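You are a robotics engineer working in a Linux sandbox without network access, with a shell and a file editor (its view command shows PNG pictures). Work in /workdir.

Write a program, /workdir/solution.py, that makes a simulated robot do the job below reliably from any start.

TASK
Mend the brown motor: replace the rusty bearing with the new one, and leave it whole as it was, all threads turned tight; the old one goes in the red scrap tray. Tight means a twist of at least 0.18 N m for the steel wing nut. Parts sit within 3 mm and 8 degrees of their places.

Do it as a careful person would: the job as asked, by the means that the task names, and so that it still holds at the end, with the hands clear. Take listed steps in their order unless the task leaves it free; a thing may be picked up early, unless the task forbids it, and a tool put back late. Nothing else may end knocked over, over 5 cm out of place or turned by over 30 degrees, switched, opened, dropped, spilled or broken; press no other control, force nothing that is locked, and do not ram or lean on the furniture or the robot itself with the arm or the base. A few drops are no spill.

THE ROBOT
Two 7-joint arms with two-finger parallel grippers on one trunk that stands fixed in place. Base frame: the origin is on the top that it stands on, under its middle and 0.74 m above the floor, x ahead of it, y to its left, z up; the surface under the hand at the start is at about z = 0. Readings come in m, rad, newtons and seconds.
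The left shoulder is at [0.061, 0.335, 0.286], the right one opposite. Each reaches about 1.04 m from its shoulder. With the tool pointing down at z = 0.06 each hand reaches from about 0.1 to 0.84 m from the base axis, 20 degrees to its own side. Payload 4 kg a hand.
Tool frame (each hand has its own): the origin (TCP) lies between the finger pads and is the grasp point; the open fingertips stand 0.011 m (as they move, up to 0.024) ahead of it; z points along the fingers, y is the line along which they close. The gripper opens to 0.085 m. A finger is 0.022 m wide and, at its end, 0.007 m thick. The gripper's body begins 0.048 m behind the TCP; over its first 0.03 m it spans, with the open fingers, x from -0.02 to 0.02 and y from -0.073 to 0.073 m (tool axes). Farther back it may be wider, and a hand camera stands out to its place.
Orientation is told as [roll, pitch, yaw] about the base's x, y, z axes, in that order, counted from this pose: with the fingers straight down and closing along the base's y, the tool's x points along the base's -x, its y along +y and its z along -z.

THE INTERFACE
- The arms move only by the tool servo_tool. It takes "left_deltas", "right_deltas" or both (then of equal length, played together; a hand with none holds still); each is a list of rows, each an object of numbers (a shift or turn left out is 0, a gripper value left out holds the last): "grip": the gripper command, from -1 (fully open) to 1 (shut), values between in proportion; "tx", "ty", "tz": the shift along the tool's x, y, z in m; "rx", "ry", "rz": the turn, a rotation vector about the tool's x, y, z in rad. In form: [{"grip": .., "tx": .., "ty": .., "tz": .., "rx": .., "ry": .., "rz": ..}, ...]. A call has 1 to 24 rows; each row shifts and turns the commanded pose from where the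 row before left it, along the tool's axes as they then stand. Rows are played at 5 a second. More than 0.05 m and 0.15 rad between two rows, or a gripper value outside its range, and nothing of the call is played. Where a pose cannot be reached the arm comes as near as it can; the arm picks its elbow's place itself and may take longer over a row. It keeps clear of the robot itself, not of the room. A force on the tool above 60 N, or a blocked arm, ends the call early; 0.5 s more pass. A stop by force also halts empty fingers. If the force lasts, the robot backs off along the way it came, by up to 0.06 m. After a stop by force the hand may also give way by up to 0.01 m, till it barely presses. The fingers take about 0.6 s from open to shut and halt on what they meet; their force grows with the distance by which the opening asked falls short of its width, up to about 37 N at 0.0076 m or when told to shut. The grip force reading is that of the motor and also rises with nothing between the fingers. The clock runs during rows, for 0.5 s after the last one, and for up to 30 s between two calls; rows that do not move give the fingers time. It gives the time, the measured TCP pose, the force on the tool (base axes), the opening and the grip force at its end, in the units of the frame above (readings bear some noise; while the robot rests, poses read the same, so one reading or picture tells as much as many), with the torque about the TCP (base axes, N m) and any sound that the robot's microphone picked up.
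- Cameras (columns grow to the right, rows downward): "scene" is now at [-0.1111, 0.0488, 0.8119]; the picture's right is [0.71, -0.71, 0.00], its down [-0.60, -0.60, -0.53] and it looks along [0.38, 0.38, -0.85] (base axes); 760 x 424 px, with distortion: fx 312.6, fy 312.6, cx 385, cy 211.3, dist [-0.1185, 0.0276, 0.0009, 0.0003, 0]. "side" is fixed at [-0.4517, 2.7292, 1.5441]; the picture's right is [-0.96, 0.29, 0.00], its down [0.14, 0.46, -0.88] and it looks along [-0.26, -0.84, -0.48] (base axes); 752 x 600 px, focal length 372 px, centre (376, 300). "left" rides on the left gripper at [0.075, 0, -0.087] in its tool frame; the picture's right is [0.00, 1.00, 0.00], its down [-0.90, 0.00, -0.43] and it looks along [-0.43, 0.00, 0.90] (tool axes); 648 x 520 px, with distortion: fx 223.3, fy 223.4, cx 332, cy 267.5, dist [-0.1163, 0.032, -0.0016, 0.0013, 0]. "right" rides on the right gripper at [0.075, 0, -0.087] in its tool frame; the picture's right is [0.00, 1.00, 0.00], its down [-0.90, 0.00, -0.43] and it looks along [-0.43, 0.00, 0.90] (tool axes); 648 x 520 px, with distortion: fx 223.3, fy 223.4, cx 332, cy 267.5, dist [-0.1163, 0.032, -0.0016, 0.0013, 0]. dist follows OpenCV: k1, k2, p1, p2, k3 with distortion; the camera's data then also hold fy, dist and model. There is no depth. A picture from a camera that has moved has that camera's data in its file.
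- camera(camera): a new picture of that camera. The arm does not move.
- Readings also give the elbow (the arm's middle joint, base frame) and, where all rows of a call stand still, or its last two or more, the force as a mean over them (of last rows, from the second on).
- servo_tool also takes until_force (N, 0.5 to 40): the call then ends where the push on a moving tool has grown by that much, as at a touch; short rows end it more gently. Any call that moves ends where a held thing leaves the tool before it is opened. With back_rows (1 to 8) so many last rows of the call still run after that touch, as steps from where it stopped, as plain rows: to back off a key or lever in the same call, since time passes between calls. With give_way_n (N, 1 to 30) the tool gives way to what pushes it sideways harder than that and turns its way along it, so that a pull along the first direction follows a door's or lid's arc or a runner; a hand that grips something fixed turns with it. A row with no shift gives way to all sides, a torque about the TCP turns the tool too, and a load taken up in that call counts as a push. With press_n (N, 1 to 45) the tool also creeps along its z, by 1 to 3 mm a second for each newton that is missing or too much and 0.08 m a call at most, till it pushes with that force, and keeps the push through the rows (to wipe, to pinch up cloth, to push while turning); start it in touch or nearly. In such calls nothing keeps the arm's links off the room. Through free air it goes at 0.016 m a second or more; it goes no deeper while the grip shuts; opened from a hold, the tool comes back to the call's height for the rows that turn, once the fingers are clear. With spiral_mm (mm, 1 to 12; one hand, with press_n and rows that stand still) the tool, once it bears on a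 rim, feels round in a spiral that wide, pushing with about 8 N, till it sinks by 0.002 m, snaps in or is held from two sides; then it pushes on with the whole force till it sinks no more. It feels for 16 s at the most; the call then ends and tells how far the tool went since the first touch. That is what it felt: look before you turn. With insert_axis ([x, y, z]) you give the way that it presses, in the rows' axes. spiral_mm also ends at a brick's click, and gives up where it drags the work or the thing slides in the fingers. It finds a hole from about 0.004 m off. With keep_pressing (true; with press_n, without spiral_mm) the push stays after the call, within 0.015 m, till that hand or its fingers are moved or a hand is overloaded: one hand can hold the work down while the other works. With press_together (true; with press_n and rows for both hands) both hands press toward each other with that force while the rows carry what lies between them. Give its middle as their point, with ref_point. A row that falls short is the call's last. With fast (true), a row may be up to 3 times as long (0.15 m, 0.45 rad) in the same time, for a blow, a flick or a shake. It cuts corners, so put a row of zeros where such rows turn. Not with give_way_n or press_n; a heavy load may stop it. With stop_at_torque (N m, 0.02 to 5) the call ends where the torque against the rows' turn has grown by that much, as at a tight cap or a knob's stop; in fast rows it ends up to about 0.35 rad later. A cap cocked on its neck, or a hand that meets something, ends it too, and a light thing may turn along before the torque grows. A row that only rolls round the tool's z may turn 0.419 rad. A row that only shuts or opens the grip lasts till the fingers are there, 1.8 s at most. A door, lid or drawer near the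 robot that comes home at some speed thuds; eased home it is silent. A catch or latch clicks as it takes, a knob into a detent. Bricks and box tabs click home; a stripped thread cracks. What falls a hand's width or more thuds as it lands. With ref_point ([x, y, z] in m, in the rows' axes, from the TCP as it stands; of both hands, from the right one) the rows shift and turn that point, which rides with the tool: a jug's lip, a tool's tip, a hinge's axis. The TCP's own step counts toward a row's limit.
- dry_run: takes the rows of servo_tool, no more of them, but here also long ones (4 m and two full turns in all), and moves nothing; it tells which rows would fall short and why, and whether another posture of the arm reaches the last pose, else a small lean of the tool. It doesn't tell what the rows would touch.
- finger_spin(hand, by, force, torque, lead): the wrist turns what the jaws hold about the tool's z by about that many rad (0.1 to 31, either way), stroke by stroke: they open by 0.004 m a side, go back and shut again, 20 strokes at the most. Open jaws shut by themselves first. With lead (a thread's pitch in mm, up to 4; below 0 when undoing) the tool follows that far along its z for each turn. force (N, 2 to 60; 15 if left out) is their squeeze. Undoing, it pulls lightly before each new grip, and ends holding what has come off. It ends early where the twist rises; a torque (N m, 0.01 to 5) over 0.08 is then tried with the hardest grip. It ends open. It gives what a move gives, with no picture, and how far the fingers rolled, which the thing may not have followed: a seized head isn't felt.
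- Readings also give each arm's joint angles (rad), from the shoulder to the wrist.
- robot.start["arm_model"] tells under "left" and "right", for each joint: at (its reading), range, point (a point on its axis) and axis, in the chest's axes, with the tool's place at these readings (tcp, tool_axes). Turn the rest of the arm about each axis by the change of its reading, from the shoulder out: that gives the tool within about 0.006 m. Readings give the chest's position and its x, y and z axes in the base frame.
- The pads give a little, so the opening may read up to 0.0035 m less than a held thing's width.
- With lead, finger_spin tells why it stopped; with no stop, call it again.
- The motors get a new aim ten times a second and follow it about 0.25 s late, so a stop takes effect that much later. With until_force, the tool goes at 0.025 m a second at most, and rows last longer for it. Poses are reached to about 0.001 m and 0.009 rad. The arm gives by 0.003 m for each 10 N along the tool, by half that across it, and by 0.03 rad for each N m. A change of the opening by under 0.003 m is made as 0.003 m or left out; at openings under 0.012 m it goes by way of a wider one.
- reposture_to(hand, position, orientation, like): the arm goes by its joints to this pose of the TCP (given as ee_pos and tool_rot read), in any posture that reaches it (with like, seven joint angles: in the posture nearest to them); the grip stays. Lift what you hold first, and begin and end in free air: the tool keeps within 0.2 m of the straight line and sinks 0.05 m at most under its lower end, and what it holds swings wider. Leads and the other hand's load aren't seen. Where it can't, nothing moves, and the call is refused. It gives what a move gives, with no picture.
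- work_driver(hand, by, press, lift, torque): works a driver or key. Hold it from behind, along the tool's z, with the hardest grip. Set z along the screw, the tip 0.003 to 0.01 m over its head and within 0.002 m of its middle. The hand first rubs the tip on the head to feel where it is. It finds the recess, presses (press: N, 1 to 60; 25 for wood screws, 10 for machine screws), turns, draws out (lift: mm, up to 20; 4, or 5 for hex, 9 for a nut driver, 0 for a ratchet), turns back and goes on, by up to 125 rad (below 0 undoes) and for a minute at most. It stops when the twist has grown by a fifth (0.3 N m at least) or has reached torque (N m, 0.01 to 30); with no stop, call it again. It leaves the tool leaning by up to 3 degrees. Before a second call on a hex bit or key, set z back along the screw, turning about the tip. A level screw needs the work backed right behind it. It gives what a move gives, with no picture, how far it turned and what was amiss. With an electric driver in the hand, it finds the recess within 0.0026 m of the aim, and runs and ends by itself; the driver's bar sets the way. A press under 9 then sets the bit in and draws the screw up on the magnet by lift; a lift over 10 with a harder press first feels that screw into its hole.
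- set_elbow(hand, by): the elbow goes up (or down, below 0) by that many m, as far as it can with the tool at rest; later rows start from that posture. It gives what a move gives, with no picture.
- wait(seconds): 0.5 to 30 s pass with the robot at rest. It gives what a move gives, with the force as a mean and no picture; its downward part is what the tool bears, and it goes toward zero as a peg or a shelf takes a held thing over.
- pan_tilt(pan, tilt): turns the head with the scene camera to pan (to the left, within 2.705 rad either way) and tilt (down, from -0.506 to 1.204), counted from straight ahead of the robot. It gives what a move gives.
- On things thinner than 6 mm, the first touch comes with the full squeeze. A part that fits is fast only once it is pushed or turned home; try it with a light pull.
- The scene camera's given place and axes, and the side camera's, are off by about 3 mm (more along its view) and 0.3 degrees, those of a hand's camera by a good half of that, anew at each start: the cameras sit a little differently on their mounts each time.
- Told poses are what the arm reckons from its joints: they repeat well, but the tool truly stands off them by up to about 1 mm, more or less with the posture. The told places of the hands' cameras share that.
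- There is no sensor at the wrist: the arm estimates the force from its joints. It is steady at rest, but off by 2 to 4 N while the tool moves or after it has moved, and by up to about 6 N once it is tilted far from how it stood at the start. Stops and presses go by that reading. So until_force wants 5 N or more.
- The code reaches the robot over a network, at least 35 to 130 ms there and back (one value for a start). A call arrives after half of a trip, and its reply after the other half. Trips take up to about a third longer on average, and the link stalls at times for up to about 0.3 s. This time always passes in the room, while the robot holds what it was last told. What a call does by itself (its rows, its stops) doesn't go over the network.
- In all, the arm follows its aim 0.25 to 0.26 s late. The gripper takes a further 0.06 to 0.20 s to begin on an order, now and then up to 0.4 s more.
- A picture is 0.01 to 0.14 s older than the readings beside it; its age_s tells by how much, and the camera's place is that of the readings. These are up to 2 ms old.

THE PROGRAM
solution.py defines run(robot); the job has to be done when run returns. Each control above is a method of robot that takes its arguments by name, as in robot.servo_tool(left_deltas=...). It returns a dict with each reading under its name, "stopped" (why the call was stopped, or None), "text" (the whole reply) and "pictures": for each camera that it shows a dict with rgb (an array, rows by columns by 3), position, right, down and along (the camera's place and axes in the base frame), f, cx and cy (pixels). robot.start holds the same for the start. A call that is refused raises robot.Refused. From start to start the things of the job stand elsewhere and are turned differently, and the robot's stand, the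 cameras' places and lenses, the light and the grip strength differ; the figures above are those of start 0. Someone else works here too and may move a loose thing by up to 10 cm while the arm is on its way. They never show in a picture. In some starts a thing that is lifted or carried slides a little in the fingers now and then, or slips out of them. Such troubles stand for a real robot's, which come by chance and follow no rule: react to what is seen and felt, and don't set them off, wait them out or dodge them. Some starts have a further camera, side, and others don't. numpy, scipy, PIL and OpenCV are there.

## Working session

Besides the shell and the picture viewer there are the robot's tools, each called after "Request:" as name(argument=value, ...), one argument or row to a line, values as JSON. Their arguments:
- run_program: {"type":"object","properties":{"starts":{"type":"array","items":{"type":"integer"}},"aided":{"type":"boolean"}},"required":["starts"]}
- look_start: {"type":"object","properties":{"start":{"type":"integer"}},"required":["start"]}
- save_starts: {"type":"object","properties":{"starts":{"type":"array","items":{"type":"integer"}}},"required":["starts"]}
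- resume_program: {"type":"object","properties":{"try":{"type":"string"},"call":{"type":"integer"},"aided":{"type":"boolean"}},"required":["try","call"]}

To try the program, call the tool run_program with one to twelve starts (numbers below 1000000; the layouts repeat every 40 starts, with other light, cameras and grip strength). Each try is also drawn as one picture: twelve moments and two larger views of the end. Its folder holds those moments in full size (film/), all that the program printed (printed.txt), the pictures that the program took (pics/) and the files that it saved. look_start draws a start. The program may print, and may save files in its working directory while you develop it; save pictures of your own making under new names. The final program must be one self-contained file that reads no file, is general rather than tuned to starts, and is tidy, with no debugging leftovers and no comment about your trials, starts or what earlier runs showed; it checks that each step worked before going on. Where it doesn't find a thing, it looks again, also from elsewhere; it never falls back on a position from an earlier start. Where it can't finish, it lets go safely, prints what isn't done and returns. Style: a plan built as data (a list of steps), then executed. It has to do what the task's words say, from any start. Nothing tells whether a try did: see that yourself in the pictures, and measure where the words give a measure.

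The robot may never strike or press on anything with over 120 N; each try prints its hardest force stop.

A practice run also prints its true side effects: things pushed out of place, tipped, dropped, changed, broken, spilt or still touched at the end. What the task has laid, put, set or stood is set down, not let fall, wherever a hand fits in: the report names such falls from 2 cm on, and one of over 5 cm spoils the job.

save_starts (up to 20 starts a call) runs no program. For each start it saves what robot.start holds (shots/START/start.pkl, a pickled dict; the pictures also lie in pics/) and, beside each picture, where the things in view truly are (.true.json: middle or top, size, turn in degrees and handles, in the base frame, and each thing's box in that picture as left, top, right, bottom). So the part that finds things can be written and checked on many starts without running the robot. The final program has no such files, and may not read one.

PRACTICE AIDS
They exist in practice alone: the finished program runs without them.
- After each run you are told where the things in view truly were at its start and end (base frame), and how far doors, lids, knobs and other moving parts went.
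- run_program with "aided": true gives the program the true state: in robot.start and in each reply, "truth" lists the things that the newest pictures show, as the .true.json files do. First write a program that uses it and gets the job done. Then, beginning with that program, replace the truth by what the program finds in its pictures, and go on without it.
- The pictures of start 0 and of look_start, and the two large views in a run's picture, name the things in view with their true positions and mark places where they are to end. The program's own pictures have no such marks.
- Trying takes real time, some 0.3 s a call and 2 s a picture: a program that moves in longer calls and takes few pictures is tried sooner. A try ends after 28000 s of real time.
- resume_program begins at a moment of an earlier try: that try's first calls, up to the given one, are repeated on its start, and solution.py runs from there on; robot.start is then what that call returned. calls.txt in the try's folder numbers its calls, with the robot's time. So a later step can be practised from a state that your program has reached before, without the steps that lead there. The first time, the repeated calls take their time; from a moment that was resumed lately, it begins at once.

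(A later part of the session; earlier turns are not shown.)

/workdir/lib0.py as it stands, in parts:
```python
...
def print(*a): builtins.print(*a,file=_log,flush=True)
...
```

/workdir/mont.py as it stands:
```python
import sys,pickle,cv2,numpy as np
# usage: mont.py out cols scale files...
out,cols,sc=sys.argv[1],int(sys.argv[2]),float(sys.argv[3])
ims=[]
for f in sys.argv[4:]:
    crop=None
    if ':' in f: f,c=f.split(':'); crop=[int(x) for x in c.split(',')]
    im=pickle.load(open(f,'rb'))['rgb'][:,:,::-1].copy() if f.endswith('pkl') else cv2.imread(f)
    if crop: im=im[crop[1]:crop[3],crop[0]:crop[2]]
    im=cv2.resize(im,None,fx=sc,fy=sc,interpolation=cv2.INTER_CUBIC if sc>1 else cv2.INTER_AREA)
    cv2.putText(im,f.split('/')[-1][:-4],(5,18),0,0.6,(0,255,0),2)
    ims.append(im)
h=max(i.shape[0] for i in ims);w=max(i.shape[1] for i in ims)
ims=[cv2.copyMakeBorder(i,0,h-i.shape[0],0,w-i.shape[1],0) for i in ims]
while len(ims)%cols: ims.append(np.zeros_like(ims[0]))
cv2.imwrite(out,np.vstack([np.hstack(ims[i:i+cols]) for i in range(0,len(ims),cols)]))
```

Request:
run_program(
  starts=[2,4,5,6,7,8,9,10,11,12,13,14],
  aided=true,
)

```text
start 2: the program ran to its end; ended at 62 s after 48 calls; force stops 0; side effects: none; picture: runs/010_start2/film.png
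truly, at the start (base frame, m): new bearing middle [0.323, 0.518, 0.019], turned 135.0 degrees; motor top cover middle [0.484, 0.555, 0.072], turned -135.0 degrees; cream canopy middle [0.484, 0.555, 0.108], turned -135.0 degrees; steel wing nut middle [0.546, 0.494, 0.06], turned -135.0 degrees; steel wing nut middle [0.507, 0.639, 0.06], turned -135.0 degrees; steel wing nut middle [0.401, 0.533, 0.06], turned -135.0 degrees; red scrap tray top [0.226, 0.417, 0.013], turned -135.0 degrees; blue work t-shirt middle [0.258, 0.078, 0.044], its own corners (two of the hem, then the upper outer ends) [[0.186, 0.139, 0.003], [0.278, 0.084, 0.002], [0.113, 0.047, 0.012], [0.252, 0.168, 0.001]], the middle of its top edge [0.313, -0.021, 0.004], 12% lying open; ceiling fan motor middle [0.484, 0.555, 0.071], turned -135.0 degrees; ceiling fan job board middle [0.495, 0.544, 0.016], turned -135.0 degrees; red scrap tray middle [0.226, 0.417, 0.02], turned -135.0 degrees; bright starting coil middle [0.152, -0.11, 0.034], turned -45.0 degrees; dark running coil middle [0.103, -0.06, 0.034], turned -45.0 degrees; dark running coil middle [0.117, -0.145, 0.034], turned -45.0 degrees
truly, at the end (base frame, m): new bearing middle [0.323, 0.519, 0.019], turned 135.0 degrees; motor top cover middle [0.484, 0.555, 0.072], turned -135.0 degrees; cream canopy middle [0.363, 0.266, 0.021], turned -135.0 degrees; steel wing nut middle [0.546, 0.494, 0.06], turned -135.0 degrees; steel wing nut middle [0.401, 0.533, 0.06], turned -135.0 degrees; red scrap tray top [0.226, 0.417, 0.013], turned -135.0 degrees; ceiling fan motor middle [0.484, 0.555, 0.071], turned -135.0 degrees; ceiling fan job board middle [0.495, 0.544, 0.016], turned -135.0 degrees; blue work t-shirt middle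 [0.258, 0.078, 0.044], its own corners (two of the hem, then the upper outer ends) [[0.186, 0.139, 0.003], [0.278, 0.084, 0.002], [0.113, 0.047, 0.012], [0.252, 0.168, 0.001]], the middle of its top edge [0.313, -0.021, 0.004], 12% lying open; red scrap tray middle [0.226, 0.417, 0.02], turned -135.0 degrees; ceiling fan leaflet middle [0.74, 0.324, 0.133], turned -146.0 degrees; bright starting coil middle [0.152, -0.11, 0.034], turned -45.0 degrees; dark running coil middle [0.103, -0.06, 0.034], turned -45.0 degrees; dark running coil middle [0.117, -0.145, 0.034], turned -45.0 degrees

start 4: the program ran to its end; ended at 60 s after 48 calls; force stops 0; side effects: none; picture: runs/010_start4/film.png
truly, at the start (base frame, m): new bearing middle [0.397, 0.454, 0.015], turned -143.0 degrees; motor top cover middle [0.484, 0.555, 0.072], turned -135.0 degrees; cream canopy middle [0.484, 0.555, 0.108], turned -135.0 degrees; steel wing nut middle [0.546, 0.494, 0.06], turned -135.0 degrees; steel wing nut middle [0.507, 0.639, 0.06], turned -135.0 degrees; steel wing nut middle [0.401, 0.533, 0.06], turned -135.0 degrees; red scrap tray top [0.226, 0.417, 0.013], turned -135.0 degrees; blue work t-shirt middle [0.258, 0.078, 0.044], its own corners (two of the hem, then the upper outer ends) [[0.186, 0.139, 0.003], [0.278, 0.084, 0.002], [0.113, 0.047, 0.012], [0.252, 0.168, 0.001]], the middle of its top edge [0.313, -0.021, 0.004], 12% lying open; ceiling fan motor middle [0.484, 0.555, 0.071], turned -135.0 degrees; ceiling fan job board middle [0.495, 0.544, 0.016], turned -135.0 degrees; red scrap tray middle [0.226, 0.417, 0.02], turned -135.0 degrees; bright starting coil middle [0.152, -0.11, 0.034], turned -45.0 degrees; dark running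 coil middle [0.103, -0.06, 0.034], turned -45.0 degrees; dark running coil middle [0.117, -0.145, 0.034], turned -45.0 degrees; ceiling fan leaflet middle [0.714, 0.293, 0.133], turned -145.0 degrees; bright starting coil middle [0.067, -0.095, 0.034], turned -45.0 degrees
truly, at the end (base frame, m): new bearing middle [0.401, 0.448, 0.015], turned -138.0 degrees; motor top cover middle [0.484, 0.555, 0.072], turned -135.0 degrees; cream canopy middle [0.364, 0.266, 0.021], turned -135.0 degrees; steel wing nut middle [0.546, 0.494, 0.06], turned -135.0 degrees; steel wing nut middle [0.401, 0.533, 0.06], turned -135.0 degrees; red scrap tray top [0.226, 0.417, 0.013], turned -135.0 degrees; ceiling fan motor middle [0.484, 0.555, 0.071], turned -135.0 degrees; ceiling fan job board middle [0.495, 0.544, 0.016], turned -135.0 degrees; blue work t-shirt middle [0.258, 0.078, 0.044], its own corners (two of the hem, then the upper outer ends) [[0.186, 0.139, 0.003], [0.278, 0.084, 0.002], [0.113, 0.047, 0.012], [0.252, 0.168, 0.001]], the middle of its top edge [0.313, -0.021, 0.004], 12% lying open; red scrap tray middle [0.226, 0.417, 0.02], turned -135.0 degrees; ceiling fan leaflet middle [0.714, 0.293, 0.133], turned -145.0 degrees; bright starting coil middle [0.152, -0.11, 0.034], turned -45.0 degrees; dark running coil middle [0.103, -0.06, 0.034], turned -45.0 degrees; dark running coil middle [0.117, -0.145, 0.034], turned -45.0 degrees; bright starting coil middle [0.067, -0.095, 0.034], turned -45.0 degrees

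start 5: the program ran to its end; ended at 61 s after 48 calls; force stops 0; side effects: none; picture: runs/010_start5/film.png
truly, at the start (base frame, m): new bearing middle [0.324, 0.588, 0.015], turned 131.0 degrees; motor top cover middle [0.484, 0.555, 0.072], turned -135.0 degrees; cream canopy middle [0.484, 0.555, 0.108], turned -135.0 degrees; steel wing nut middle [0.546, 0.494, 0.06], turned -135.0 degrees; steel wing nut middle [0.507, 0.639, 0.06], turned -135.0 degrees; steel wing nut middle [0.401, 0.533, 0.06], turned -135.0 degrees; red scrap tray top [0.318, 0.408, 0.013], turned 65.0 degrees; blue work t-shirt middle [0.258, 0.078, 0.044], its own corners (two of the hem, then the upper outer ends) [[0.186, 0.139, 0.003], [0.278, 0.084, 0.002], [0.113, 0.047, 0.012], [0.252, 0.168, 0.001]], the middle of its top edge [0.313, -0.021, 0.004], 12% lying open; ceiling fan motor middle [0.484, 0.555, 0.071], turned -135.0 degrees; red scrap tray middle [0.318, 0.408, 0.02], turned 65.0 degrees; ceiling fan job board middle [0.495, 0.544, 0.016], turned -135.0 degrees; bright starting coil middle [0.152, -0.11, 0.034], turned -45.0 degrees; ceiling fan leaflet middle [0.729, 0.337, 0.133], turned -138.0 degrees; dark running coil middle [0.103, -0.06, 0.034], turned -45.0 degrees
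truly, at the end (base frame, m): new bearing middle [0.324, 0.589, 0.015], turned 131.0 degrees; motor top cover middle [0.484, 0.555, 0.072], turned -135.0 degrees; cream canopy middle [0.364, 0.266, 0.021], turned -135.0 degrees; steel wing nut middle [0.546, 0.494, 0.06], turned -135.0 degrees; steel wing nut middle [0.401, 0.533, 0.06], turned -135.0 degrees; red scrap tray top [0.318, 0.408, 0.013], turned 65.0 degrees; ceiling fan motor middle [0.484, 0.555, 0.071], turned -135.0 degrees; ceiling fan job board middle [0.495, 0.544, 0.016], turned -135.0 degrees; red scrap tray middle [0.318, 0.408, 0.02], turned 65.0 degrees; blue work t-shirt middle [0.258, 0.078, 0.044], its own corners (two of the hem, then the upper outer ends) [[0.186, 0.139, 0.003], [0.278, 0.084, 0.002], [0.113, 0.047, 0.012], [0.252, 0.168, 0.001]], the middle of its top edge [0.313, -0.021, 0.004], 12% lying open; ceiling fan leaflet middle [0.729, 0.337, 0.133], turned -138.0 degrees; bright starting coil middle [0.152, -0.11, 0.034], turned -45.0 degrees; dark running coil middle [0.103, -0.06, 0.034], turned -45.0 degrees

start 6: the program ran to its end; ended at 63 s after 48 calls; force stops 0; side effects: none; picture: runs/010_start6/film.png
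truly, at the start (base frame, m): new bearing middle [0.248, 0.53, 0.015], turned -78.0 degrees; motor top cover middle [0.484, 0.555, 0.072], turned -135.0 degrees; cream canopy middle [0.484, 0.555, 0.108], turned -135.0 degrees; steel wing nut middle [0.546, 0.494, 0.06], turned -135.0 degrees; steel wing nut middle [0.507, 0.639, 0.06], turned -135.0 degrees; steel wing nut middle [0.401, 0.533, 0.06], turned -135.0 degrees; red scrap tray top [0.226, 0.417, 0.013], turned -135.0 degrees; blue work t-shirt middle [0.258, 0.078, 0.044], its own corners (two of the hem, then the upper outer ends) [[0.186, 0.139, 0.003], [0.278, 0.084, 0.002], [0.113, 0.047, 0.012], [0.252, 0.168, 0.001]], the middle of its top edge [0.313, -0.021, 0.004], 12% lying open; ceiling fan motor middle [0.484, 0.555, 0.071], turned -135.0 degrees; ceiling fan job board middle [0.495, 0.544, 0.016], turned -135.0 degrees; bright starting coil middle [0.152, -0.11, 0.034], turned -45.0 degrees; red scrap tray middle [0.226, 0.417, 0.02], turned -135.0 degrees; dark running coil middle [0.103, -0.06, 0.034], turned -45.0 degrees; dark running coil middle [0.117, -0.145, 0.034], turned -45.0 degrees
truly, at the end (base frame, m): new bearing middle [0.248, 0.53, 0.015], turned -78.0 degrees; motor top cover middle [0.484, 0.555, 0.072], turned -135.0 degrees; cream canopy middle [0.364, 0.266, 0.021], turned -135.0 degrees; steel wing nut middle [0.546, 0.494, 0.06], turned -135.0 degrees; steel wing nut middle [0.401, 0.533, 0.06], turned -135.0 degrees; red scrap tray top [0.226, 0.417, 0.013], turned -135.0 degrees; ceiling fan motor middle [0.484, 0.555, 0.071], turned -135.0 degrees; ceiling fan job board middle [0.495, 0.544, 0.016], turned -135.0 degrees; blue work t-shirt middle [0.258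, 0.078, 0.044], its own corners (two of the hem, then the upper outer ends) [[0.186, 0.139, 0.003], [0.278, 0.084, 0.002], [0.113, 0.047, 0.012], [0.252, 0.168, 0.001]], the middle of its top edge [0.313, -0.021, 0.004], 12% lying open; ceiling fan leaflet middle [0.728, 0.371, 0.133], turned -135.0 degrees; red scrap tray middle [0.226, 0.417, 0.02], turned -135.0 degrees; bright starting coil middle [0.152, -0.11, 0.034], turned -45.0 degrees; dark running coil middle [0.103, -0.06, 0.034], turned -45.0 degrees; dark running coil middle [0.117, -0.145, 0.034], turned -45.0 degrees

start 7: the program ran to its end; ended at 62 s after 48 calls; force stops 0; side effects: none; picture: runs/010_start7/film.png
truly, at the start (base frame, m): new bearing middle [0.344, 0.435, 0.015], turned 0.0 degrees; motor top cover middle [0.484, 0.555, 0.072], turned -135.0 degrees; cream canopy middle [0.484, 0.555, 0.108], turned -135.0 degrees; steel wing nut middle [0.546, 0.494, 0.06], turned -135.0 degrees; steel wing nut middle [0.507, 0.639, 0.06], turned -135.0 degrees; steel wing nut middle [0.401, 0.533, 0.06], turned -135.0 degrees; red scrap tray top [0.226, 0.417, 0.013], turned -135.0 degrees; blue work t-shirt middle [0.258, 0.078, 0.044], its own corners (two of the hem, then the upper outer ends) [[0.186, 0.139, 0.003], [0.278, 0.084, 0.002], [0.113, 0.047, 0.012], [0.252, 0.168, 0.001]], the middle of its top edge [0.313, -0.021, 0.004], 12% lying open; ceiling fan motor middle [0.484, 0.555, 0.071], turned -135.0 degrees; ceiling fan job board middle [0.495, 0.544, 0.016], turned -135.0 degrees; red scrap tray middle [0.226, 0.417, 0.02], turned -135.0 degrees; bright starting coil middle [0.152, -0.11, 0.034], turned -45.0 degrees; dark running coil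 middle [0.103, -0.06, 0.034], turned -45.0 degrees; ceiling fan leaflet middle [0.763, 0.348, 0.133], turned -134.0 degrees; dark running coil middle [0.117, -0.145, 0.034], turned -45.0 degrees
truly, at the end (base frame, m): new bearing middle [0.344, 0.436, 0.015], turned 1.0 degrees; motor top cover middle [0.484, 0.555, 0.072], turned -135.0 degrees; cream canopy middle [0.364, 0.265, 0.021], turned -135.0 degrees; steel wing nut middle [0.546, 0.494, 0.06], turned -135.0 degrees; steel wing nut middle [0.401, 0.533, 0.06], turned -135.0 degrees; red scrap tray top [0.226, 0.417, 0.013], turned -135.0 degrees; ceiling fan motor middle [0.484, 0.555, 0.071], turned -135.0 degrees; ceiling fan job board middle [0.495, 0.544, 0.016], turned -135.0 degrees; blue work t-shirt middle [0.258, 0.078, 0.044], its own corners (two of the hem, then the upper outer ends) [[0.186, 0.139, 0.003], [0.278, 0.084, 0.002], [0.113, 0.047, 0.012], [0.252, 0.168, 0.001]], the middle of its top edge [0.313, -0.021, 0.004], 12% lying open; red scrap tray middle [0.226, 0.417, 0.02], turned -135.0 degrees; ceiling fan leaflet middle [0.763, 0.348, 0.133], turned -134.0 degrees; bright starting coil middle [0.152, -0.11, 0.034], turned -45.0 degrees; dark running coil middle [0.103, -0.06, 0.034], turned -45.0 degrees; dark running coil middle [0.117, -0.145, 0.034], turned -45.0 degrees

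start 8: the program ran to its end; ended at 64 s after 48 calls; force stops 0; side effects: none; picture: runs/010_start8/film.png
truly, at the start (base frame, m): new bearing middle [0.545, 0.412, 0.015], turned -161.0 degrees; motor top cover middle [0.484, 0.555, 0.072], turned -135.0 degrees; cream canopy middle [0.484, 0.555, 0.108], turned -135.0 degrees; steel wing nut middle [0.546, 0.494, 0.06], turned -135.0 degrees; steel wing nut middle [0.507, 0.639, 0.06], turned -135.0 degrees; steel wing nut middle [0.401, 0.533, 0.06], turned -135.0 degrees; red scrap tray top [0.247, 0.445, 0.013], turned -126.0 degrees; blue work t-shirt middle [0.258, 0.078, 0.044], its own corners (two of the hem, then the upper outer ends) [[0.186, 0.139, 0.003], [0.278, 0.084, 0.002], [0.113, 0.047, 0.012], [0.252, 0.168, 0.001]], the middle of its top edge [0.313, -0.021, 0.004], 12% lying open; ceiling fan motor middle [0.484, 0.555, 0.071], turned -135.0 degrees; ceiling fan job board middle [0.495, 0.544, 0.016], turned -135.0 degrees; red scrap tray middle [0.247, 0.445, 0.02], turned -126.0 degrees; bright starting coil middle [0.152, -0.11, 0.034], turned -45.0 degrees; ceiling fan leaflet middle [0.757, 0.346, 0.133], turned -143.0 degrees; dark running coil middle [0.103, -0.06, 0.034], turned -45.0 degrees; dark running coil middle [0.117, -0.145, 0.034], turned -45.0 degrees
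truly, at the end (base frame, m): new bearing middle [0.545, 0.413, 0.015], turned -161.0 degrees; motor top cover middle [0.484, 0.555, 0.072], turned -135.0 degrees; cream canopy middle [0.364, 0.267, 0.021], turned -135.0 degrees; steel wing nut middle [0.546, 0.494, 0.06], turned -135.0 degrees; steel wing nut middle [0.401, 0.533, 0.06], turned -135.0 degrees; red scrap tray top [0.247, 0.445, 0.013], turned -126.0 degrees; ceiling fan motor middle [0.484, 0.555, 0.071], turned -135.0 degrees; ceiling fan job board middle [0.495, 0.544, 0.016], turned -135.0 degrees; blue work t-shirt middle [0.258, 0.078, 0.044], its own corners (two of the hem, then the upper outer ends) [[0.186, 0.139, 0.003], [0.278, 0.084, 0.002], [0.113, 0.047, 0.012], [0.252, 0.168, 0.001]], the middle of its top edge [0.313, -0.021, 0.004], 12% lying open; red scrap tray middle [0.247, 0.445, 0.02], turned -126.0 degrees; ceiling fan leaflet middle [0.757, 0.346, 0.133], turned -143.0 degrees; bright starting coil middle [0.152, -0.11, 0.034], turned -45.0 degrees; dark running coil middle [0.103, -0.06, 0.034], turned -45.0 degrees; dark running coil middle [0.117, -0.145, 0.034], turned -45.0 degrees

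start 9: the program ran to its end; ended at 67 s after 48 calls; force stops 0; side effects: none; picture: runs/010_start9/film.png
truly, at the start (base frame, m): new bearing middle [0.265, 0.544, 0.015], turned 115.0 degrees; motor top cover middle [0.484, 0.555, 0.072], turned -135.0 degrees; cream canopy middle [0.484, 0.555, 0.108], turned -135.0 degrees; steel wing nut middle [0.546, 0.494, 0.06], turned -135.0 degrees; steel wing nut middle [0.507, 0.639, 0.06], turned -135.0 degrees; steel wing nut middle [0.401, 0.533, 0.06], turned -135.0 degrees; red scrap tray top [0.226, 0.417, 0.013], turned -135.0 degrees; blue work t-shirt middle [0.258, 0.079, 0.044], its own corners (two of the hem, then the upper outer ends) [[0.186, 0.139, 0.003], [0.278, 0.084, 0.002], [0.113, 0.047, 0.012], [0.251, 0.169, 0.001]], the middle of its top edge [0.313, -0.021, 0.004], 12% lying open; bright starting coil middle [0.152, -0.11, 0.034], turned -45.0 degrees; dark running coil middle [0.103, -0.06, 0.034], turned -45.0 degrees; ceiling fan motor middle [0.484, 0.555, 0.071], turned -135.0 degrees; dark running coil middle [0.117, -0.145, 0.034], turned -45.0 degrees; ceiling fan job board middle [0.495, 0.544, 0.016], turned -135.0 degrees; bright starting coil middle [0.081, -0.18, 0.034], turned -45.0 degrees; red scrap tray middle [0.226, 0.417, 0.02], turned -135.0 degrees
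truly, at the end (base frame, m): new bearing middle [0.266, 0.546, 0.015], turned 116.0 degrees; motor top cover middle [0.484, 0.555, 0.072], turned -135.0 degrees; cream canopy middle [0.364, 0.266, 0.021], turned -135.0 degrees; steel wing nut middle [0.546, 0.494, 0.06], turned -135.0 degrees; steel wing nut middle [0.401, 0.533, 0.06], turned -135.0 degrees; red scrap tray top [0.226, 0.417, 0.013], turned -135.0 degrees; ceiling fan motor middle [0.484, 0.555, 0.071], turned -135.0 degrees; ceiling fan job board middle [0.495, 0.544, 0.016], turned -135.0 degrees; blue work t-shirt middle [0.258, 0.079, 0.044], its own corners (two of the hem, then the upper outer ends) [[0.186, 0.139, 0.003], [0.278, 0.084, 0.002], [0.113, 0.047, 0.012], [0.251, 0.169, 0.001]], the middle of its top edge [0.313, -0.021, 0.004], 12% lying open; bright starting coil middle [0.152, -0.11, 0.034], turned -45.0 degrees; ceiling fan leaflet middle [0.719, 0.326, 0.133], turned -128.0 degrees; red scrap tray middle [0.226, 0.417, 0.02], turned -135.0 degrees; dark running coil middle [0.103, -0.06, 0.034], turned -45.0 degrees; dark running coil middle [0.117, -0.145, 0.034], turned -45.0 degrees; bright starting coil middle [0.081, -0.18, 0.034], turned -45.0 degrees

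start 10: the program ran to its end; ended at 62 s after 48 calls; force stops 0; side effects: none; picture: runs/010_start10/film.png
truly, at the start (base frame, m): new bearing middle [0.265, 0.575, 0.01], turned -75.0 degrees; motor top cover middle [0.484, 0.555, 0.072], turned -135.0 degrees; cream canopy middle [0.484, 0.555, 0.108], turned -135.0 degrees; steel wing nut middle [0.546, 0.494, 0.06], turned -135.0 degrees; steel wing nut middle [0.507, 0.639, 0.06], turned -135.0 degrees; steel wing nut middle [0.401, 0.533, 0.06], turned -135.0 degrees; red scrap tray top [0.226, 0.417, 0.013], turned -135.0 degrees; blue work t-shirt middle [0.258, 0.078, 0.044], its own corners (two of the hem, then the upper outer ends) [[0.186, 0.139, 0.003], [0.278, 0.084, 0.002], [0.113, 0.047, 0.012], [0.252, 0.168, 0.001]], the middle of its top edge [0.313, -0.021, 0.004], 12% lying open; ceiling fan motor middle [0.484, 0.555, 0.071], turned -135.0 degrees; ceiling fan job board middle [0.495, 0.544, 0.016], turned -135.0 degrees; bright starting coil middle [0.152, -0.11, 0.034], turned -45.0 degrees; red scrap tray middle [0.226, 0.417, 0.02], turned -135.0 degrees; dark running coil middle [0.103, -0.06, 0.034], turned -45.0 degrees; dark running coil middle [0.117, -0.145, 0.034], turned -45.0 degrees; ceiling fan leaflet middle [0.685, 0.3, 0.133], turned -131.0 degrees
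truly, at the end (base frame, m): new bearing middle [0.254, 0.589, 0.006], turned -64.0 degrees; motor top cover middle [0.484, 0.555, 0.072], turned -135.0 degrees; cream canopy middle [0.364, 0.266, 0.021], turned -135.0 degrees; steel wing nut middle [0.546, 0.494, 0.06], turned -135.0 degrees; steel wing nut middle [0.401, 0.533, 0.06], turned -135.0 degrees; red scrap tray top [0.226, 0.417, 0.013], turned -135.0 degrees; ceiling fan motor middle [0.484, 0.555, 0.071], turned -135.0 degrees; ceiling fan job board middle [0.495, 0.544, 0.016], turned -135.0 degrees; blue work t-shirt middle [0.258, 0.078, 0.044], its own corners (two of the hem, then the upper outer ends) [[0.186, 0.139, 0.003], [0.278, 0.084, 0.002], [0.113, 0.047, 0.012], [0.252, 0.168, 0.001]], the middle of its top edge [0.313, -0.021, 0.004], 12% lying open; ceiling fan leaflet middle [0.685, 0.3, 0.133], turned -131.0 degrees; bright starting coil middle [0.152, -0.11, 0.034], turned -45.0 degrees; red scrap tray middle [0.226, 0.417, 0.02], turned -135.0 degrees; dark running coil middle [0.103, -0.06, 0.034], turned -45.0 degrees; dark running coil middle [0.117, -0.145, 0.034], turned -45.0 degrees

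start 11: the program ran to its end; ended at 61 s after 48 calls; force stops 0; side effects: none; picture: runs/010_start11/film.png
truly, at the start (base frame, m): new bearing middle [0.366, 0.522, 0.015], turned -122.0 degrees; motor top cover middle [0.52, 0.59, 0.072], turned -135.0 degrees; cream canopy middle [0.52, 0.59, 0.108], turned -135.0 degrees; steel wing nut middle [0.581, 0.529, 0.06], turned -135.0 degrees; steel wing nut middle [0.542, 0.674, 0.06], turned -135.0 degrees; steel wing nut middle [0.436, 0.568, 0.06], turned -135.0 degrees; red scrap tray top [0.262, 0.452, 0.013], turned -135.0 degrees; blue work t-shirt middle [0.293, 0.114, 0.044], its own corners (two of the hem, then the upper outer ends) [[0.222, 0.174, 0.003], [0.313, 0.119, 0.002], [0.148, 0.083, 0.012], [0.287, 0.204, 0.001]], the middle of its top edge [0.348, 0.014, 0.004], 12% lying open; ceiling fan motor middle [0.52, 0.59, 0.071], turned -135.0 degrees; bright starting coil middle [0.187, -0.074, 0.034], turned -45.0 degrees; red scrap tray middle [0.262, 0.452, 0.02], turned -135.0 degrees; dark running coil middle [0.138, -0.025, 0.034], turned -45.0 degrees; ceiling fan job board middle [0.53, 0.58, 0.016], turned -135.0 degrees; dark running coil middle [0.152, -0.11, 0.034], turned -45.0 degrees; bright starting coil middle [0.103, -0.06, 0.034], turned -45.0 degrees; bright starting coil middle [0.117, -0.145, 0.034], turned -45.0 degrees
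truly, at the end (base frame, m): new bearing middle [0.37, 0.518, 0.015], turned -121.0 degrees; motor top cover middle [0.52, 0.59, 0.072], turned -135.0 degrees; cream canopy middle [0.4, 0.3, 0.021], turned -136.0 degrees; steel wing nut middle [0.581, 0.529, 0.06], turned -135.0 degrees; steel wing nut middle [0.436, 0.568, 0.06], turned -135.0 degrees; red scrap tray top [0.262, 0.452, 0.013], turned -135.0 degrees; ceiling fan motor middle [0.52, 0.59, 0.071], turned -135.0 degrees; ceiling fan job board middle [0.53, 0.58, 0.016], turned -135.0 degrees; blue work t-shirt middle [0.293, 0.114, 0.044], its own corners (two of the hem, then the upper outer ends) [[0.222, 0.174, 0.003], [0.313, 0.119, 0.002], [0.148, 0.083, 0.012], [0.287, 0.204, 0.001]], the middle of its top edge [0.348, 0.014, 0.004], 12% lying open; red scrap tray middle [0.262, 0.452, 0.02], turned -135.0 degrees; bright starting coil middle [0.187, -0.074, 0.034], turned -45.0 degrees; ceiling fan leaflet middle [0.775, 0.349, 0.133], turned -133.0 degrees; dark running coil middle [0.138, -0.025, 0.034], turned -45.0 degrees; dark running coil middle [0.152, -0.11, 0.034], turned -45.0 degrees; bright starting coil middle [0.103, -0.06, 0.034], turned -45.0 degrees; bright starting coil middle [0.117, -0.145, 0.034], turned -45.0 degrees

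start 12: the program ran to its end; ended at 62 s after 48 calls; force stops 1, the hardest at 60 N; side effects: none; picture: runs/010_start12/film.png
truly, at the start (base frame, m): new bearing middle [0.298, 0.536, 0.019], turned 25.0 degrees; motor top cover middle [0.484, 0.555, 0.072], turned -135.0 degrees; cream canopy middle [0.484, 0.555, 0.108], turned -135.0 degrees; steel wing nut middle [0.546, 0.494, 0.06], turned -135.0 degrees; steel wing nut middle [0.507, 0.639, 0.06], turned -135.0 degrees; steel wing nut middle [0.401, 0.533, 0.06], turned -135.0 degrees; red scrap tray top [0.226, 0.417, 0.013], turned -135.0 degrees; blue work t-shirt middle [0.258, 0.078, 0.044], its own corners (two of the hem, then the upper outer ends) [[0.186, 0.139, 0.003], [0.278, 0.084, 0.002], [0.113, 0.047, 0.012], [0.252, 0.168, 0.001]], the middle of its top edge [0.313, -0.021, 0.004], 12% lying open; bright starting coil middle [0.152, -0.11, 0.034], turned -45.0 degrees; ceiling fan motor middle [0.484, 0.555, 0.071], turned -135.0 degrees; dark running coil middle [0.103, -0.06, 0.034], turned -45.0 degrees; dark running coil middle [0.117, -0.145, 0.034], turned -45.0 degrees; ceiling fan job board middle [0.495, 0.544, 0.016], turned -135.0 degrees; red scrap tray middle [0.226, 0.417, 0.02], turned -135.0 degrees
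truly, at the end (base frame, m): new bearing middle [0.298, 0.537, 0.019], turned 26.0 degrees; motor top cover middle [0.484, 0.555, 0.072], turned -135.0 degrees; cream canopy middle [0.364, 0.264, 0.021], turned -135.0 degrees; steel wing nut middle [0.546, 0.494, 0.06], turned -135.0 degrees; steel wing nut middle [0.401, 0.533, 0.06], turned -135.0 degrees; red scrap tray top [0.226, 0.417, 0.013], turned -135.0 degrees; ceiling fan motor middle [0.484, 0.555, 0.071], turned -135.0 degrees; ceiling fan job board middle [0.495, 0.544, 0.016], turned -135.0 degrees; blue work t-shirt middle [0.258, 0.078, 0.044], its own corners (two of the hem, then the upper outer ends) [[0.186, 0.139, 0.003], [0.278, 0.084, 0.002], [0.113, 0.047, 0.012], [0.252, 0.168, 0.001]], the middle of its top edge [0.313, -0.021, 0.004], 12% lying open; red scrap tray middle [0.226, 0.417, 0.02], turned -135.0 degrees; bright starting coil middle [0.152, -0.11, 0.034], turned -45.0 degrees; ceiling fan leaflet middle [0.719, 0.286, 0.133], turned -128.0 degrees; dark running coil middle [0.103, -0.06, 0.034], turned -45.0 degrees; dark running coil middle [0.117, -0.145, 0.034], turned -45.0 degrees

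start 13: the program ran to its end; ended at 63 s after 48 calls; force stops 0; side effects: none; picture: runs/010_start13/film.png
truly, at the start (base frame, m): new bearing middle [0.369, 0.464, 0.015], turned -56.0 degrees; motor top cover middle [0.484, 0.555, 0.072], turned -135.0 degrees; cream canopy middle [0.484, 0.555, 0.108], turned -135.0 degrees; steel wing nut middle [0.546, 0.494, 0.06], turned -135.0 degrees; steel wing nut middle [0.507, 0.639, 0.06], turned -135.0 degrees; steel wing nut middle [0.401, 0.533, 0.06], turned -135.0 degrees; red scrap tray top [0.22, 0.443, 0.013], turned 58.0 degrees; blue work t-shirt middle [0.258, 0.078, 0.044], its own corners (two of the hem, then the upper outer ends) [[0.186, 0.139, 0.003], [0.278, 0.084, 0.002], [0.113, 0.047, 0.012], [0.252, 0.168, 0.001]], the middle of its top edge [0.313, -0.021, 0.004], 12% lying open; ceiling fan motor middle [0.484, 0.555, 0.071], turned -135.0 degrees; red scrap tray middle [0.22, 0.443, 0.02], turned 58.0 degrees; ceiling fan job board middle [0.495, 0.544, 0.016], turned -135.0 degrees; bright starting coil middle [0.152, -0.11, 0.034], turned -45.0 degrees; dark running coil middle [0.103, -0.06, 0.034], turned -45.0 degrees; dark running coil middle [0.117, -0.145, 0.034], turned -45.0 degrees
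truly, at the end (base frame, m): new bearing middle [0.368, 0.464, 0.015], turned -56.0 degrees; motor top cover middle [0.484, 0.555, 0.072], turned -135.0 degrees; cream canopy middle [0.363, 0.266, 0.021], turned -135.0 degrees; steel wing nut middle [0.546, 0.494, 0.06], turned -135.0 degrees; steel wing nut middle [0.401, 0.533, 0.06], turned -135.0 degrees; red scrap tray top [0.22, 0.443, 0.013], turned 58.0 degrees; ceiling fan motor middle [0.484, 0.555, 0.071], turned -135.0 degrees; ceiling fan job board middle [0.495, 0.544, 0.016], turned -135.0 degrees; blue work t-shirt middle [0.258, 0.078, 0.044], its own corners (two of the hem, then the upper outer ends) [[0.186, 0.139, 0.003], [0.278, 0.084, 0.002], [0.113, 0.047, 0.012], [0.252, 0.168, 0.001]], the middle of its top edge [0.313, -0.021, 0.004], 12% lying open; red scrap tray middle [0.22, 0.443, 0.02], turned 58.0 degrees; ceiling fan leaflet middle [0.733, 0.301, 0.133], turned -142.0 degrees; bright starting coil middle [0.152, -0.11, 0.034], turned -45.0 degrees; dark running coil middle [0.103, -0.06, 0.034], turned -45.0 degrees; dark running coil middle [0.117, -0.145, 0.034], turned -45.0 degrees

start 14: the program ran to its end; ended at 63 s after 48 calls; force stops 0; side effects: none; picture: runs/010_start14/film.png
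truly, at the start (base frame, m): new bearing middle [0.628, 0.492, 0.015], turned 83.0 degrees; motor top cover middle [0.52, 0.59, 0.072], turned -135.0 degrees; cream canopy middle [0.52, 0.59, 0.108], turned -135.0 degrees; steel wing nut middle [0.581, 0.529, 0.06], turned -135.0 degrees; steel wing nut middle [0.542, 0.674, 0.06], turned -135.0 degrees; steel wing nut middle [0.436, 0.568, 0.06], turned -135.0 degrees; red scrap tray top [0.31, 0.455, 0.013], turned 136.0 degrees; blue work t-shirt middle [0.293, 0.114, 0.044], its own corners (two of the hem, then the upper outer ends) [[0.222, 0.174, 0.003], [0.313, 0.119, 0.002], [0.148, 0.083, 0.012], [0.287, 0.204, 0.001]], the middle of its top edge [0.348, 0.014, 0.004], 12% lying open; bright starting coil middle [0.187, -0.074, 0.034], turned -45.0 degrees; red scrap tray middle [0.31, 0.455, 0.02], turned 136.0 degrees; ceiling fan motor middle [0.52, 0.59, 0.071], turned -135.0 degrees; dark running coil middle [0.138, -0.025, 0.034], turned -45.0 degrees; dark running coil middle [0.152, -0.11, 0.034], turned -45.0 degrees; ceiling fan job board middle [0.53, 0.58, 0.016], turned -135.0 degrees; bright starting coil middle [0.103, -0.06, 0.034], turned -45.0 degrees; bright starting coil middle [0.117, -0.145, 0.034], turned -45.0 degrees
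truly, at the end (base frame, m): new bearing middle [0.628, 0.492, 0.015], turned 82.0 degrees; motor top cover middle [0.52, 0.59, 0.072], turned -135.0 degrees; cream canopy middle [0.398, 0.3, 0.021], turned -134.0 degrees; steel wing nut middle [0.581, 0.529, 0.06], turned -135.0 degrees; steel wing nut middle [0.436, 0.568, 0.06], turned -135.0 degrees; red scrap tray top [0.31, 0.455, 0.013], turned 136.0 degrees; ceiling fan motor middle [0.52, 0.59, 0.071], turned -135.0 degrees; ceiling fan job board middle [0.53, 0.58, 0.016], turned -135.0 degrees; blue work t-shirt middle [0.293, 0.114, 0.044], its own corners (two of the hem, then the upper outer ends) [[0.222, 0.174, 0.003], [0.313, 0.119, 0.002], [0.148, 0.083, 0.012], [0.287, 0.204, 0.001]], the middle of its top edge [0.348, 0.014, 0.004], 12% lying open; red scrap tray middle [0.31, 0.455, 0.02], turned 136.0 degrees; ceiling fan leaflet middle [0.767, 0.394, 0.133], turned -135.0 degrees; bright starting coil middle [0.187, -0.074, 0.034], turned -45.0 degrees; dark running coil middle [0.138, -0.025, 0.034], turned -45.0 degrees; dark running coil middle [0.152, -0.11, 0.034], turned -45.0 degrees; bright starting coil middle [0.103, -0.06, 0.034], turned -45.0 degrees; bright starting coil middle [0.117, -0.145, 0.034], turned -45.0 degrees
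```

```bash
cd /workdir; for d in runs/010_start*; do echo "== $d"; grep -v -E "^(left|right|chest|head|time|row|reposture|dry)" $d/log.txt | grep -v "^set.*\[\] stopped" | cut -c1-260 | grep -E "^(over|look|down|grip|up|carry|lower|set|open|to )" ; done; tail -12 runs/010_start2/log.txt | cut -c1-400
```

```text
== runs/010_start10
grip 46.8 [0.265, 0.5758, 0.0349] 0.0 ['new bearing [0.262, 0.582, 0.005] tilt 0 rel [ 2. -7. 30.]']  []
open 58.4 [0.265, 0.5754, 0.035] 0.0547 ['new bearing [0.254, 0.589, 0.006] tilt 0 rel [  2. -18.  29.]']  []
== runs/010_start11
down 45.2 [0.3664, 0.5225, 0.0447] 0.0551 [] stopped in row 5 (left hand): the force on the tool changed by as much as was asked; the commanded p []
open 57.4 [0.367, 0.5228, 0.0443] 0.0548 ['new bearing [0.37, 0.518, 0.015] tilt 0 rel [-1.  6. 29.]']  []
== runs/010_start12
down 45.5 [0.2985, 0.5363, 0.0371] 0.0549 [] stopped in row 6 (left hand): the force on the tool changed by as much as was asked; the commanded p []
== runs/010_start13
== runs/010_start14
set 24.9 [0.4008, 0.301, 0.0401] 0.0499 ['cream canopy [0.401, 0.301, 0.053] tilt 1 rel [  0.   0. -13.]'] stopped in row 6 (left hand): the force on the tool changed by as much as was asked; the commanded p []
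open 26.0 [0.4005, 0.3008, 0.04] 0.0757 ['cream canopy [0.398, 0.3, 0.021] tilt 0 rel [-2. -1. 19.]']  []
== runs/010_start2
== runs/010_start4
up 47.0 [0.3968, 0.4543, 0.1001] 0.0 [] stopped in row 3 (left hand): the held thing left the tool; the commanded pose is now the measured o []
open 55.8 [0.397, 0.4544, 0.0437] 0.0551 ['new bearing [0.401, 0.448, 0.015] tilt 0 rel [-2.  7. 29.]']  []
== runs/010_start5
== runs/010_start6
== runs/010_start7
set 24.5 [0.3635, 0.2654, 0.0353] 0.0521 ['cream canopy [0.364, 0.265, 0.021] tilt 0 rel [ 0.  1. 14.]'] stopped in row 7 (left hand): the force on the tool changed by as much as was asked; the commanded p []
== runs/010_start8
== runs/010_start9
set 24.6 [0.3634, 0.2665, 0.0352] 0.0519 [] stopped in row 7 (left hand): the force on the tool changed by as much as was asked; the commanded p []
set 56.4 [0.3226, 0.5185, 0.0342] 0.0351 [] stopped in row 11 (left hand): the force on the tool changed by as much as was asked; the commanded  []
left hand would fall short: row 2 (row 2: joint 2 at its end (1 is at the shoulder); short by 0.265 m and 0.0 rad; no clear posture reaches the last pose from here)
reposture t 61.5 p [0.4845, 0.555, 0.2495] e [161.5, 37.0, 49.5] r [-0.005, -0.002, -2.358] F [-0.9, 0.5, -0.5] M [-0.04, -0.12, 0.06] o 0.0549 0.0 j7 -0.127  
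```

```bash
cd /workdir; cat > tr.py <<'EOF'
import sys,pickle,numpy as np
from scipy.spatial.transform import Rotation as Rot
R0=np.diag([-1.,1.,-1.])
for s in (4,7,9,11,14,2,12,10):
    for n,name in (('canopy_held','canopy'),('canopy_low','canopy'),('bv2','new bear'),('b_grip','new bear'),('b_held0','new bear'),('b_held1','new bear'),('b_held2','new bear')):
        d=pickle.load(open(f'runs/010_start{s}/{n}.pkl','rb'))
        R=Rot.from_euler('xyz',d['rot']).as_matrix()@R0
        for t in d['truth']:
            if name in t['name']: print(s,n,np.round(R.T@(np.array(t['centre'])-d['tcp'])*1e3),'tilt',t['tilt'],'o',d['opening'],end=' | ')
    print()
EOF
python3 tr.py | sed 's/canopy_/c/g; s/b_held/h/g; s/\. */ /g'; python3 mont.py v/a.png 6 1.6 $(for s in 2 12 10; do for n in bv0 bv1 bv2 b_grip b_held0 b_held1; do echo runs/010_start$s/$n.pkl:232,170,432,370; done; done) runs/010_start14/canopy_{held,low}.pkl:232,220,432,420 runs/010_start11/{bv2,b_grip,b_held0}.pkl:232,170,432,370 runs/010_start4/b_grip.pkl:232,170,432,370
```

```text
4 cheld [-0 0 14 ] tilt 0 o 0 0522 | 4 clow [ 0 0 14 ] tilt 0 o 0 0522 | 4 bv2 [  0 0 116 ] tilt 0 o 0 0755 | 4 b_grip [ 0 1 19 ] tilt 0 o 0 0344 | 4 h0 [-2 -1 85 ] tilt 0 o 0 0 | 4 h1 [-134 9 175 ] tilt 0 o 0 0 | 4 h2 [-1 -1 46 ] tilt 0 o 0 0 | 
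7 cheld [ 0 0 14 ] tilt 0 o 0 0521 | 7 clow [ 0 -1 14 ] tilt 0 o 0 0521 | 7 bv2 [ -0 1 116 ] tilt 0 o 0 0756 | 7 b_grip [-0 -0 19 ] tilt 0 o 0 0344 | 7 h0 [-1 -0 19 ] tilt 0 o 0 0344 | 7 h1 [-1 -0 20 ] tilt 0 o 0 0344 | 7 h2 [-1 1 19 ] tilt 0 o 0 0344 | 
9 cheld [ 0 -0 14 ] tilt 0 o 0 052 | 9 clow [ 1 -0 13 ] tilt 0 o 0 052 | 9 bv2 [  0 -0 115 ] tilt 0 o 0 0748 | 9 b_grip [ 1 -0 19 ] tilt 1 o 0 0336 | 9 h0 [ 1 -1 20 ] tilt 1 o 0 0336 | 9 h1 [ 2 -1 19 ] tilt 0 o 0 0336 | 9 h2 [ 1 -1 19 ] tilt 0 o 0 0336 | 
11 cheld [-0 -0 14 ] tilt 1 o 0 0525 | 11 clow [-0 -0 14 ] tilt 2 o 0 0525 | 11 bv2 [ -1 0 116 ] tilt 0 o 0 0751 | 11 b_grip [-1 0 30 ] tilt 0 o 0 0 | 11 h0 [-1 1 85 ] tilt 0 o 0 0 | 11 h1 [-157 -61 175 ] tilt 0 o 0 0 | 11 h2 [ 0 0 44 ] tilt 0 o 0 0 | 
14 cheld [-0 1 14 ] tilt 0 o 0 0519 | 14 clow [-1 0 15 ] tilt 0 o 0 0519 | 14 bv2 [  0 0 115 ] tilt 0 o 0 0757 | 14 b_grip [ 1 1 18 ] tilt 0 o 0 0335 | 14 h0 [-0 0 19 ] tilt 0 o 0 0335 | 14 h1 [ 0 0 19 ] tilt 0 o 0 0335 | 14 h2 [ 0 0 19 ] tilt 0 o 0 0335 | 
2 cheld [-0 0 14 ] tilt 0 o 0 0519 | 2 clow [-0 -0 14 ] tilt 0 o 0 0519 | 2 bv2 [ -0 0 111 ] tilt 17 o 0 0747 | 2 b_grip [ 1 -0 15 ] tilt 16 o 0 0351 | 2 h0 [-0 -0 16 ] tilt 16 o 0 0351 | 2 h1 [ 0 0 15 ] tilt 17 o 0 0351 | 2 h2 [ 1 -0 15 ] tilt 17 o 0 0351 | 
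12 cheld [ 1 0 15 ] tilt 0 o 0 052 | 12 clow [-0 -0 14 ] tilt 0 o 0 052 | 12 bv2 [ -0 -0 111 ] tilt 15 o 0 0757 | 12 b_grip [ 0 0 21 ] tilt 16 o 0 0356 | 12 h0 [ 0 -0 21 ] tilt 16 o 0 0356 | 12 h1 [-0 0 22 ] tilt 16 o 0 0356 | 12 h2 [ 0 1 21 ] tilt 16 o 0 0356 | 
10 cheld [ 0 -0 14 ] tilt 0 o 0 0518 | 10 clow [ 0 -0 14 ] tilt 1 o 0 0518 | 10 bv2 [ -1 0 121 ] tilt 18 o 0 0749 | 10 b_grip [ 2 -7 30 ] tilt 0 o 0 0 | 10 h0 [ 2 -7 94 ] tilt 0 o 0 0 | 10 h1 [-139 -176 184 ] tilt 0 o 0 0 | 10 h2 [ 3 -7 54 ] tilt 0 o 0 0 | 
```

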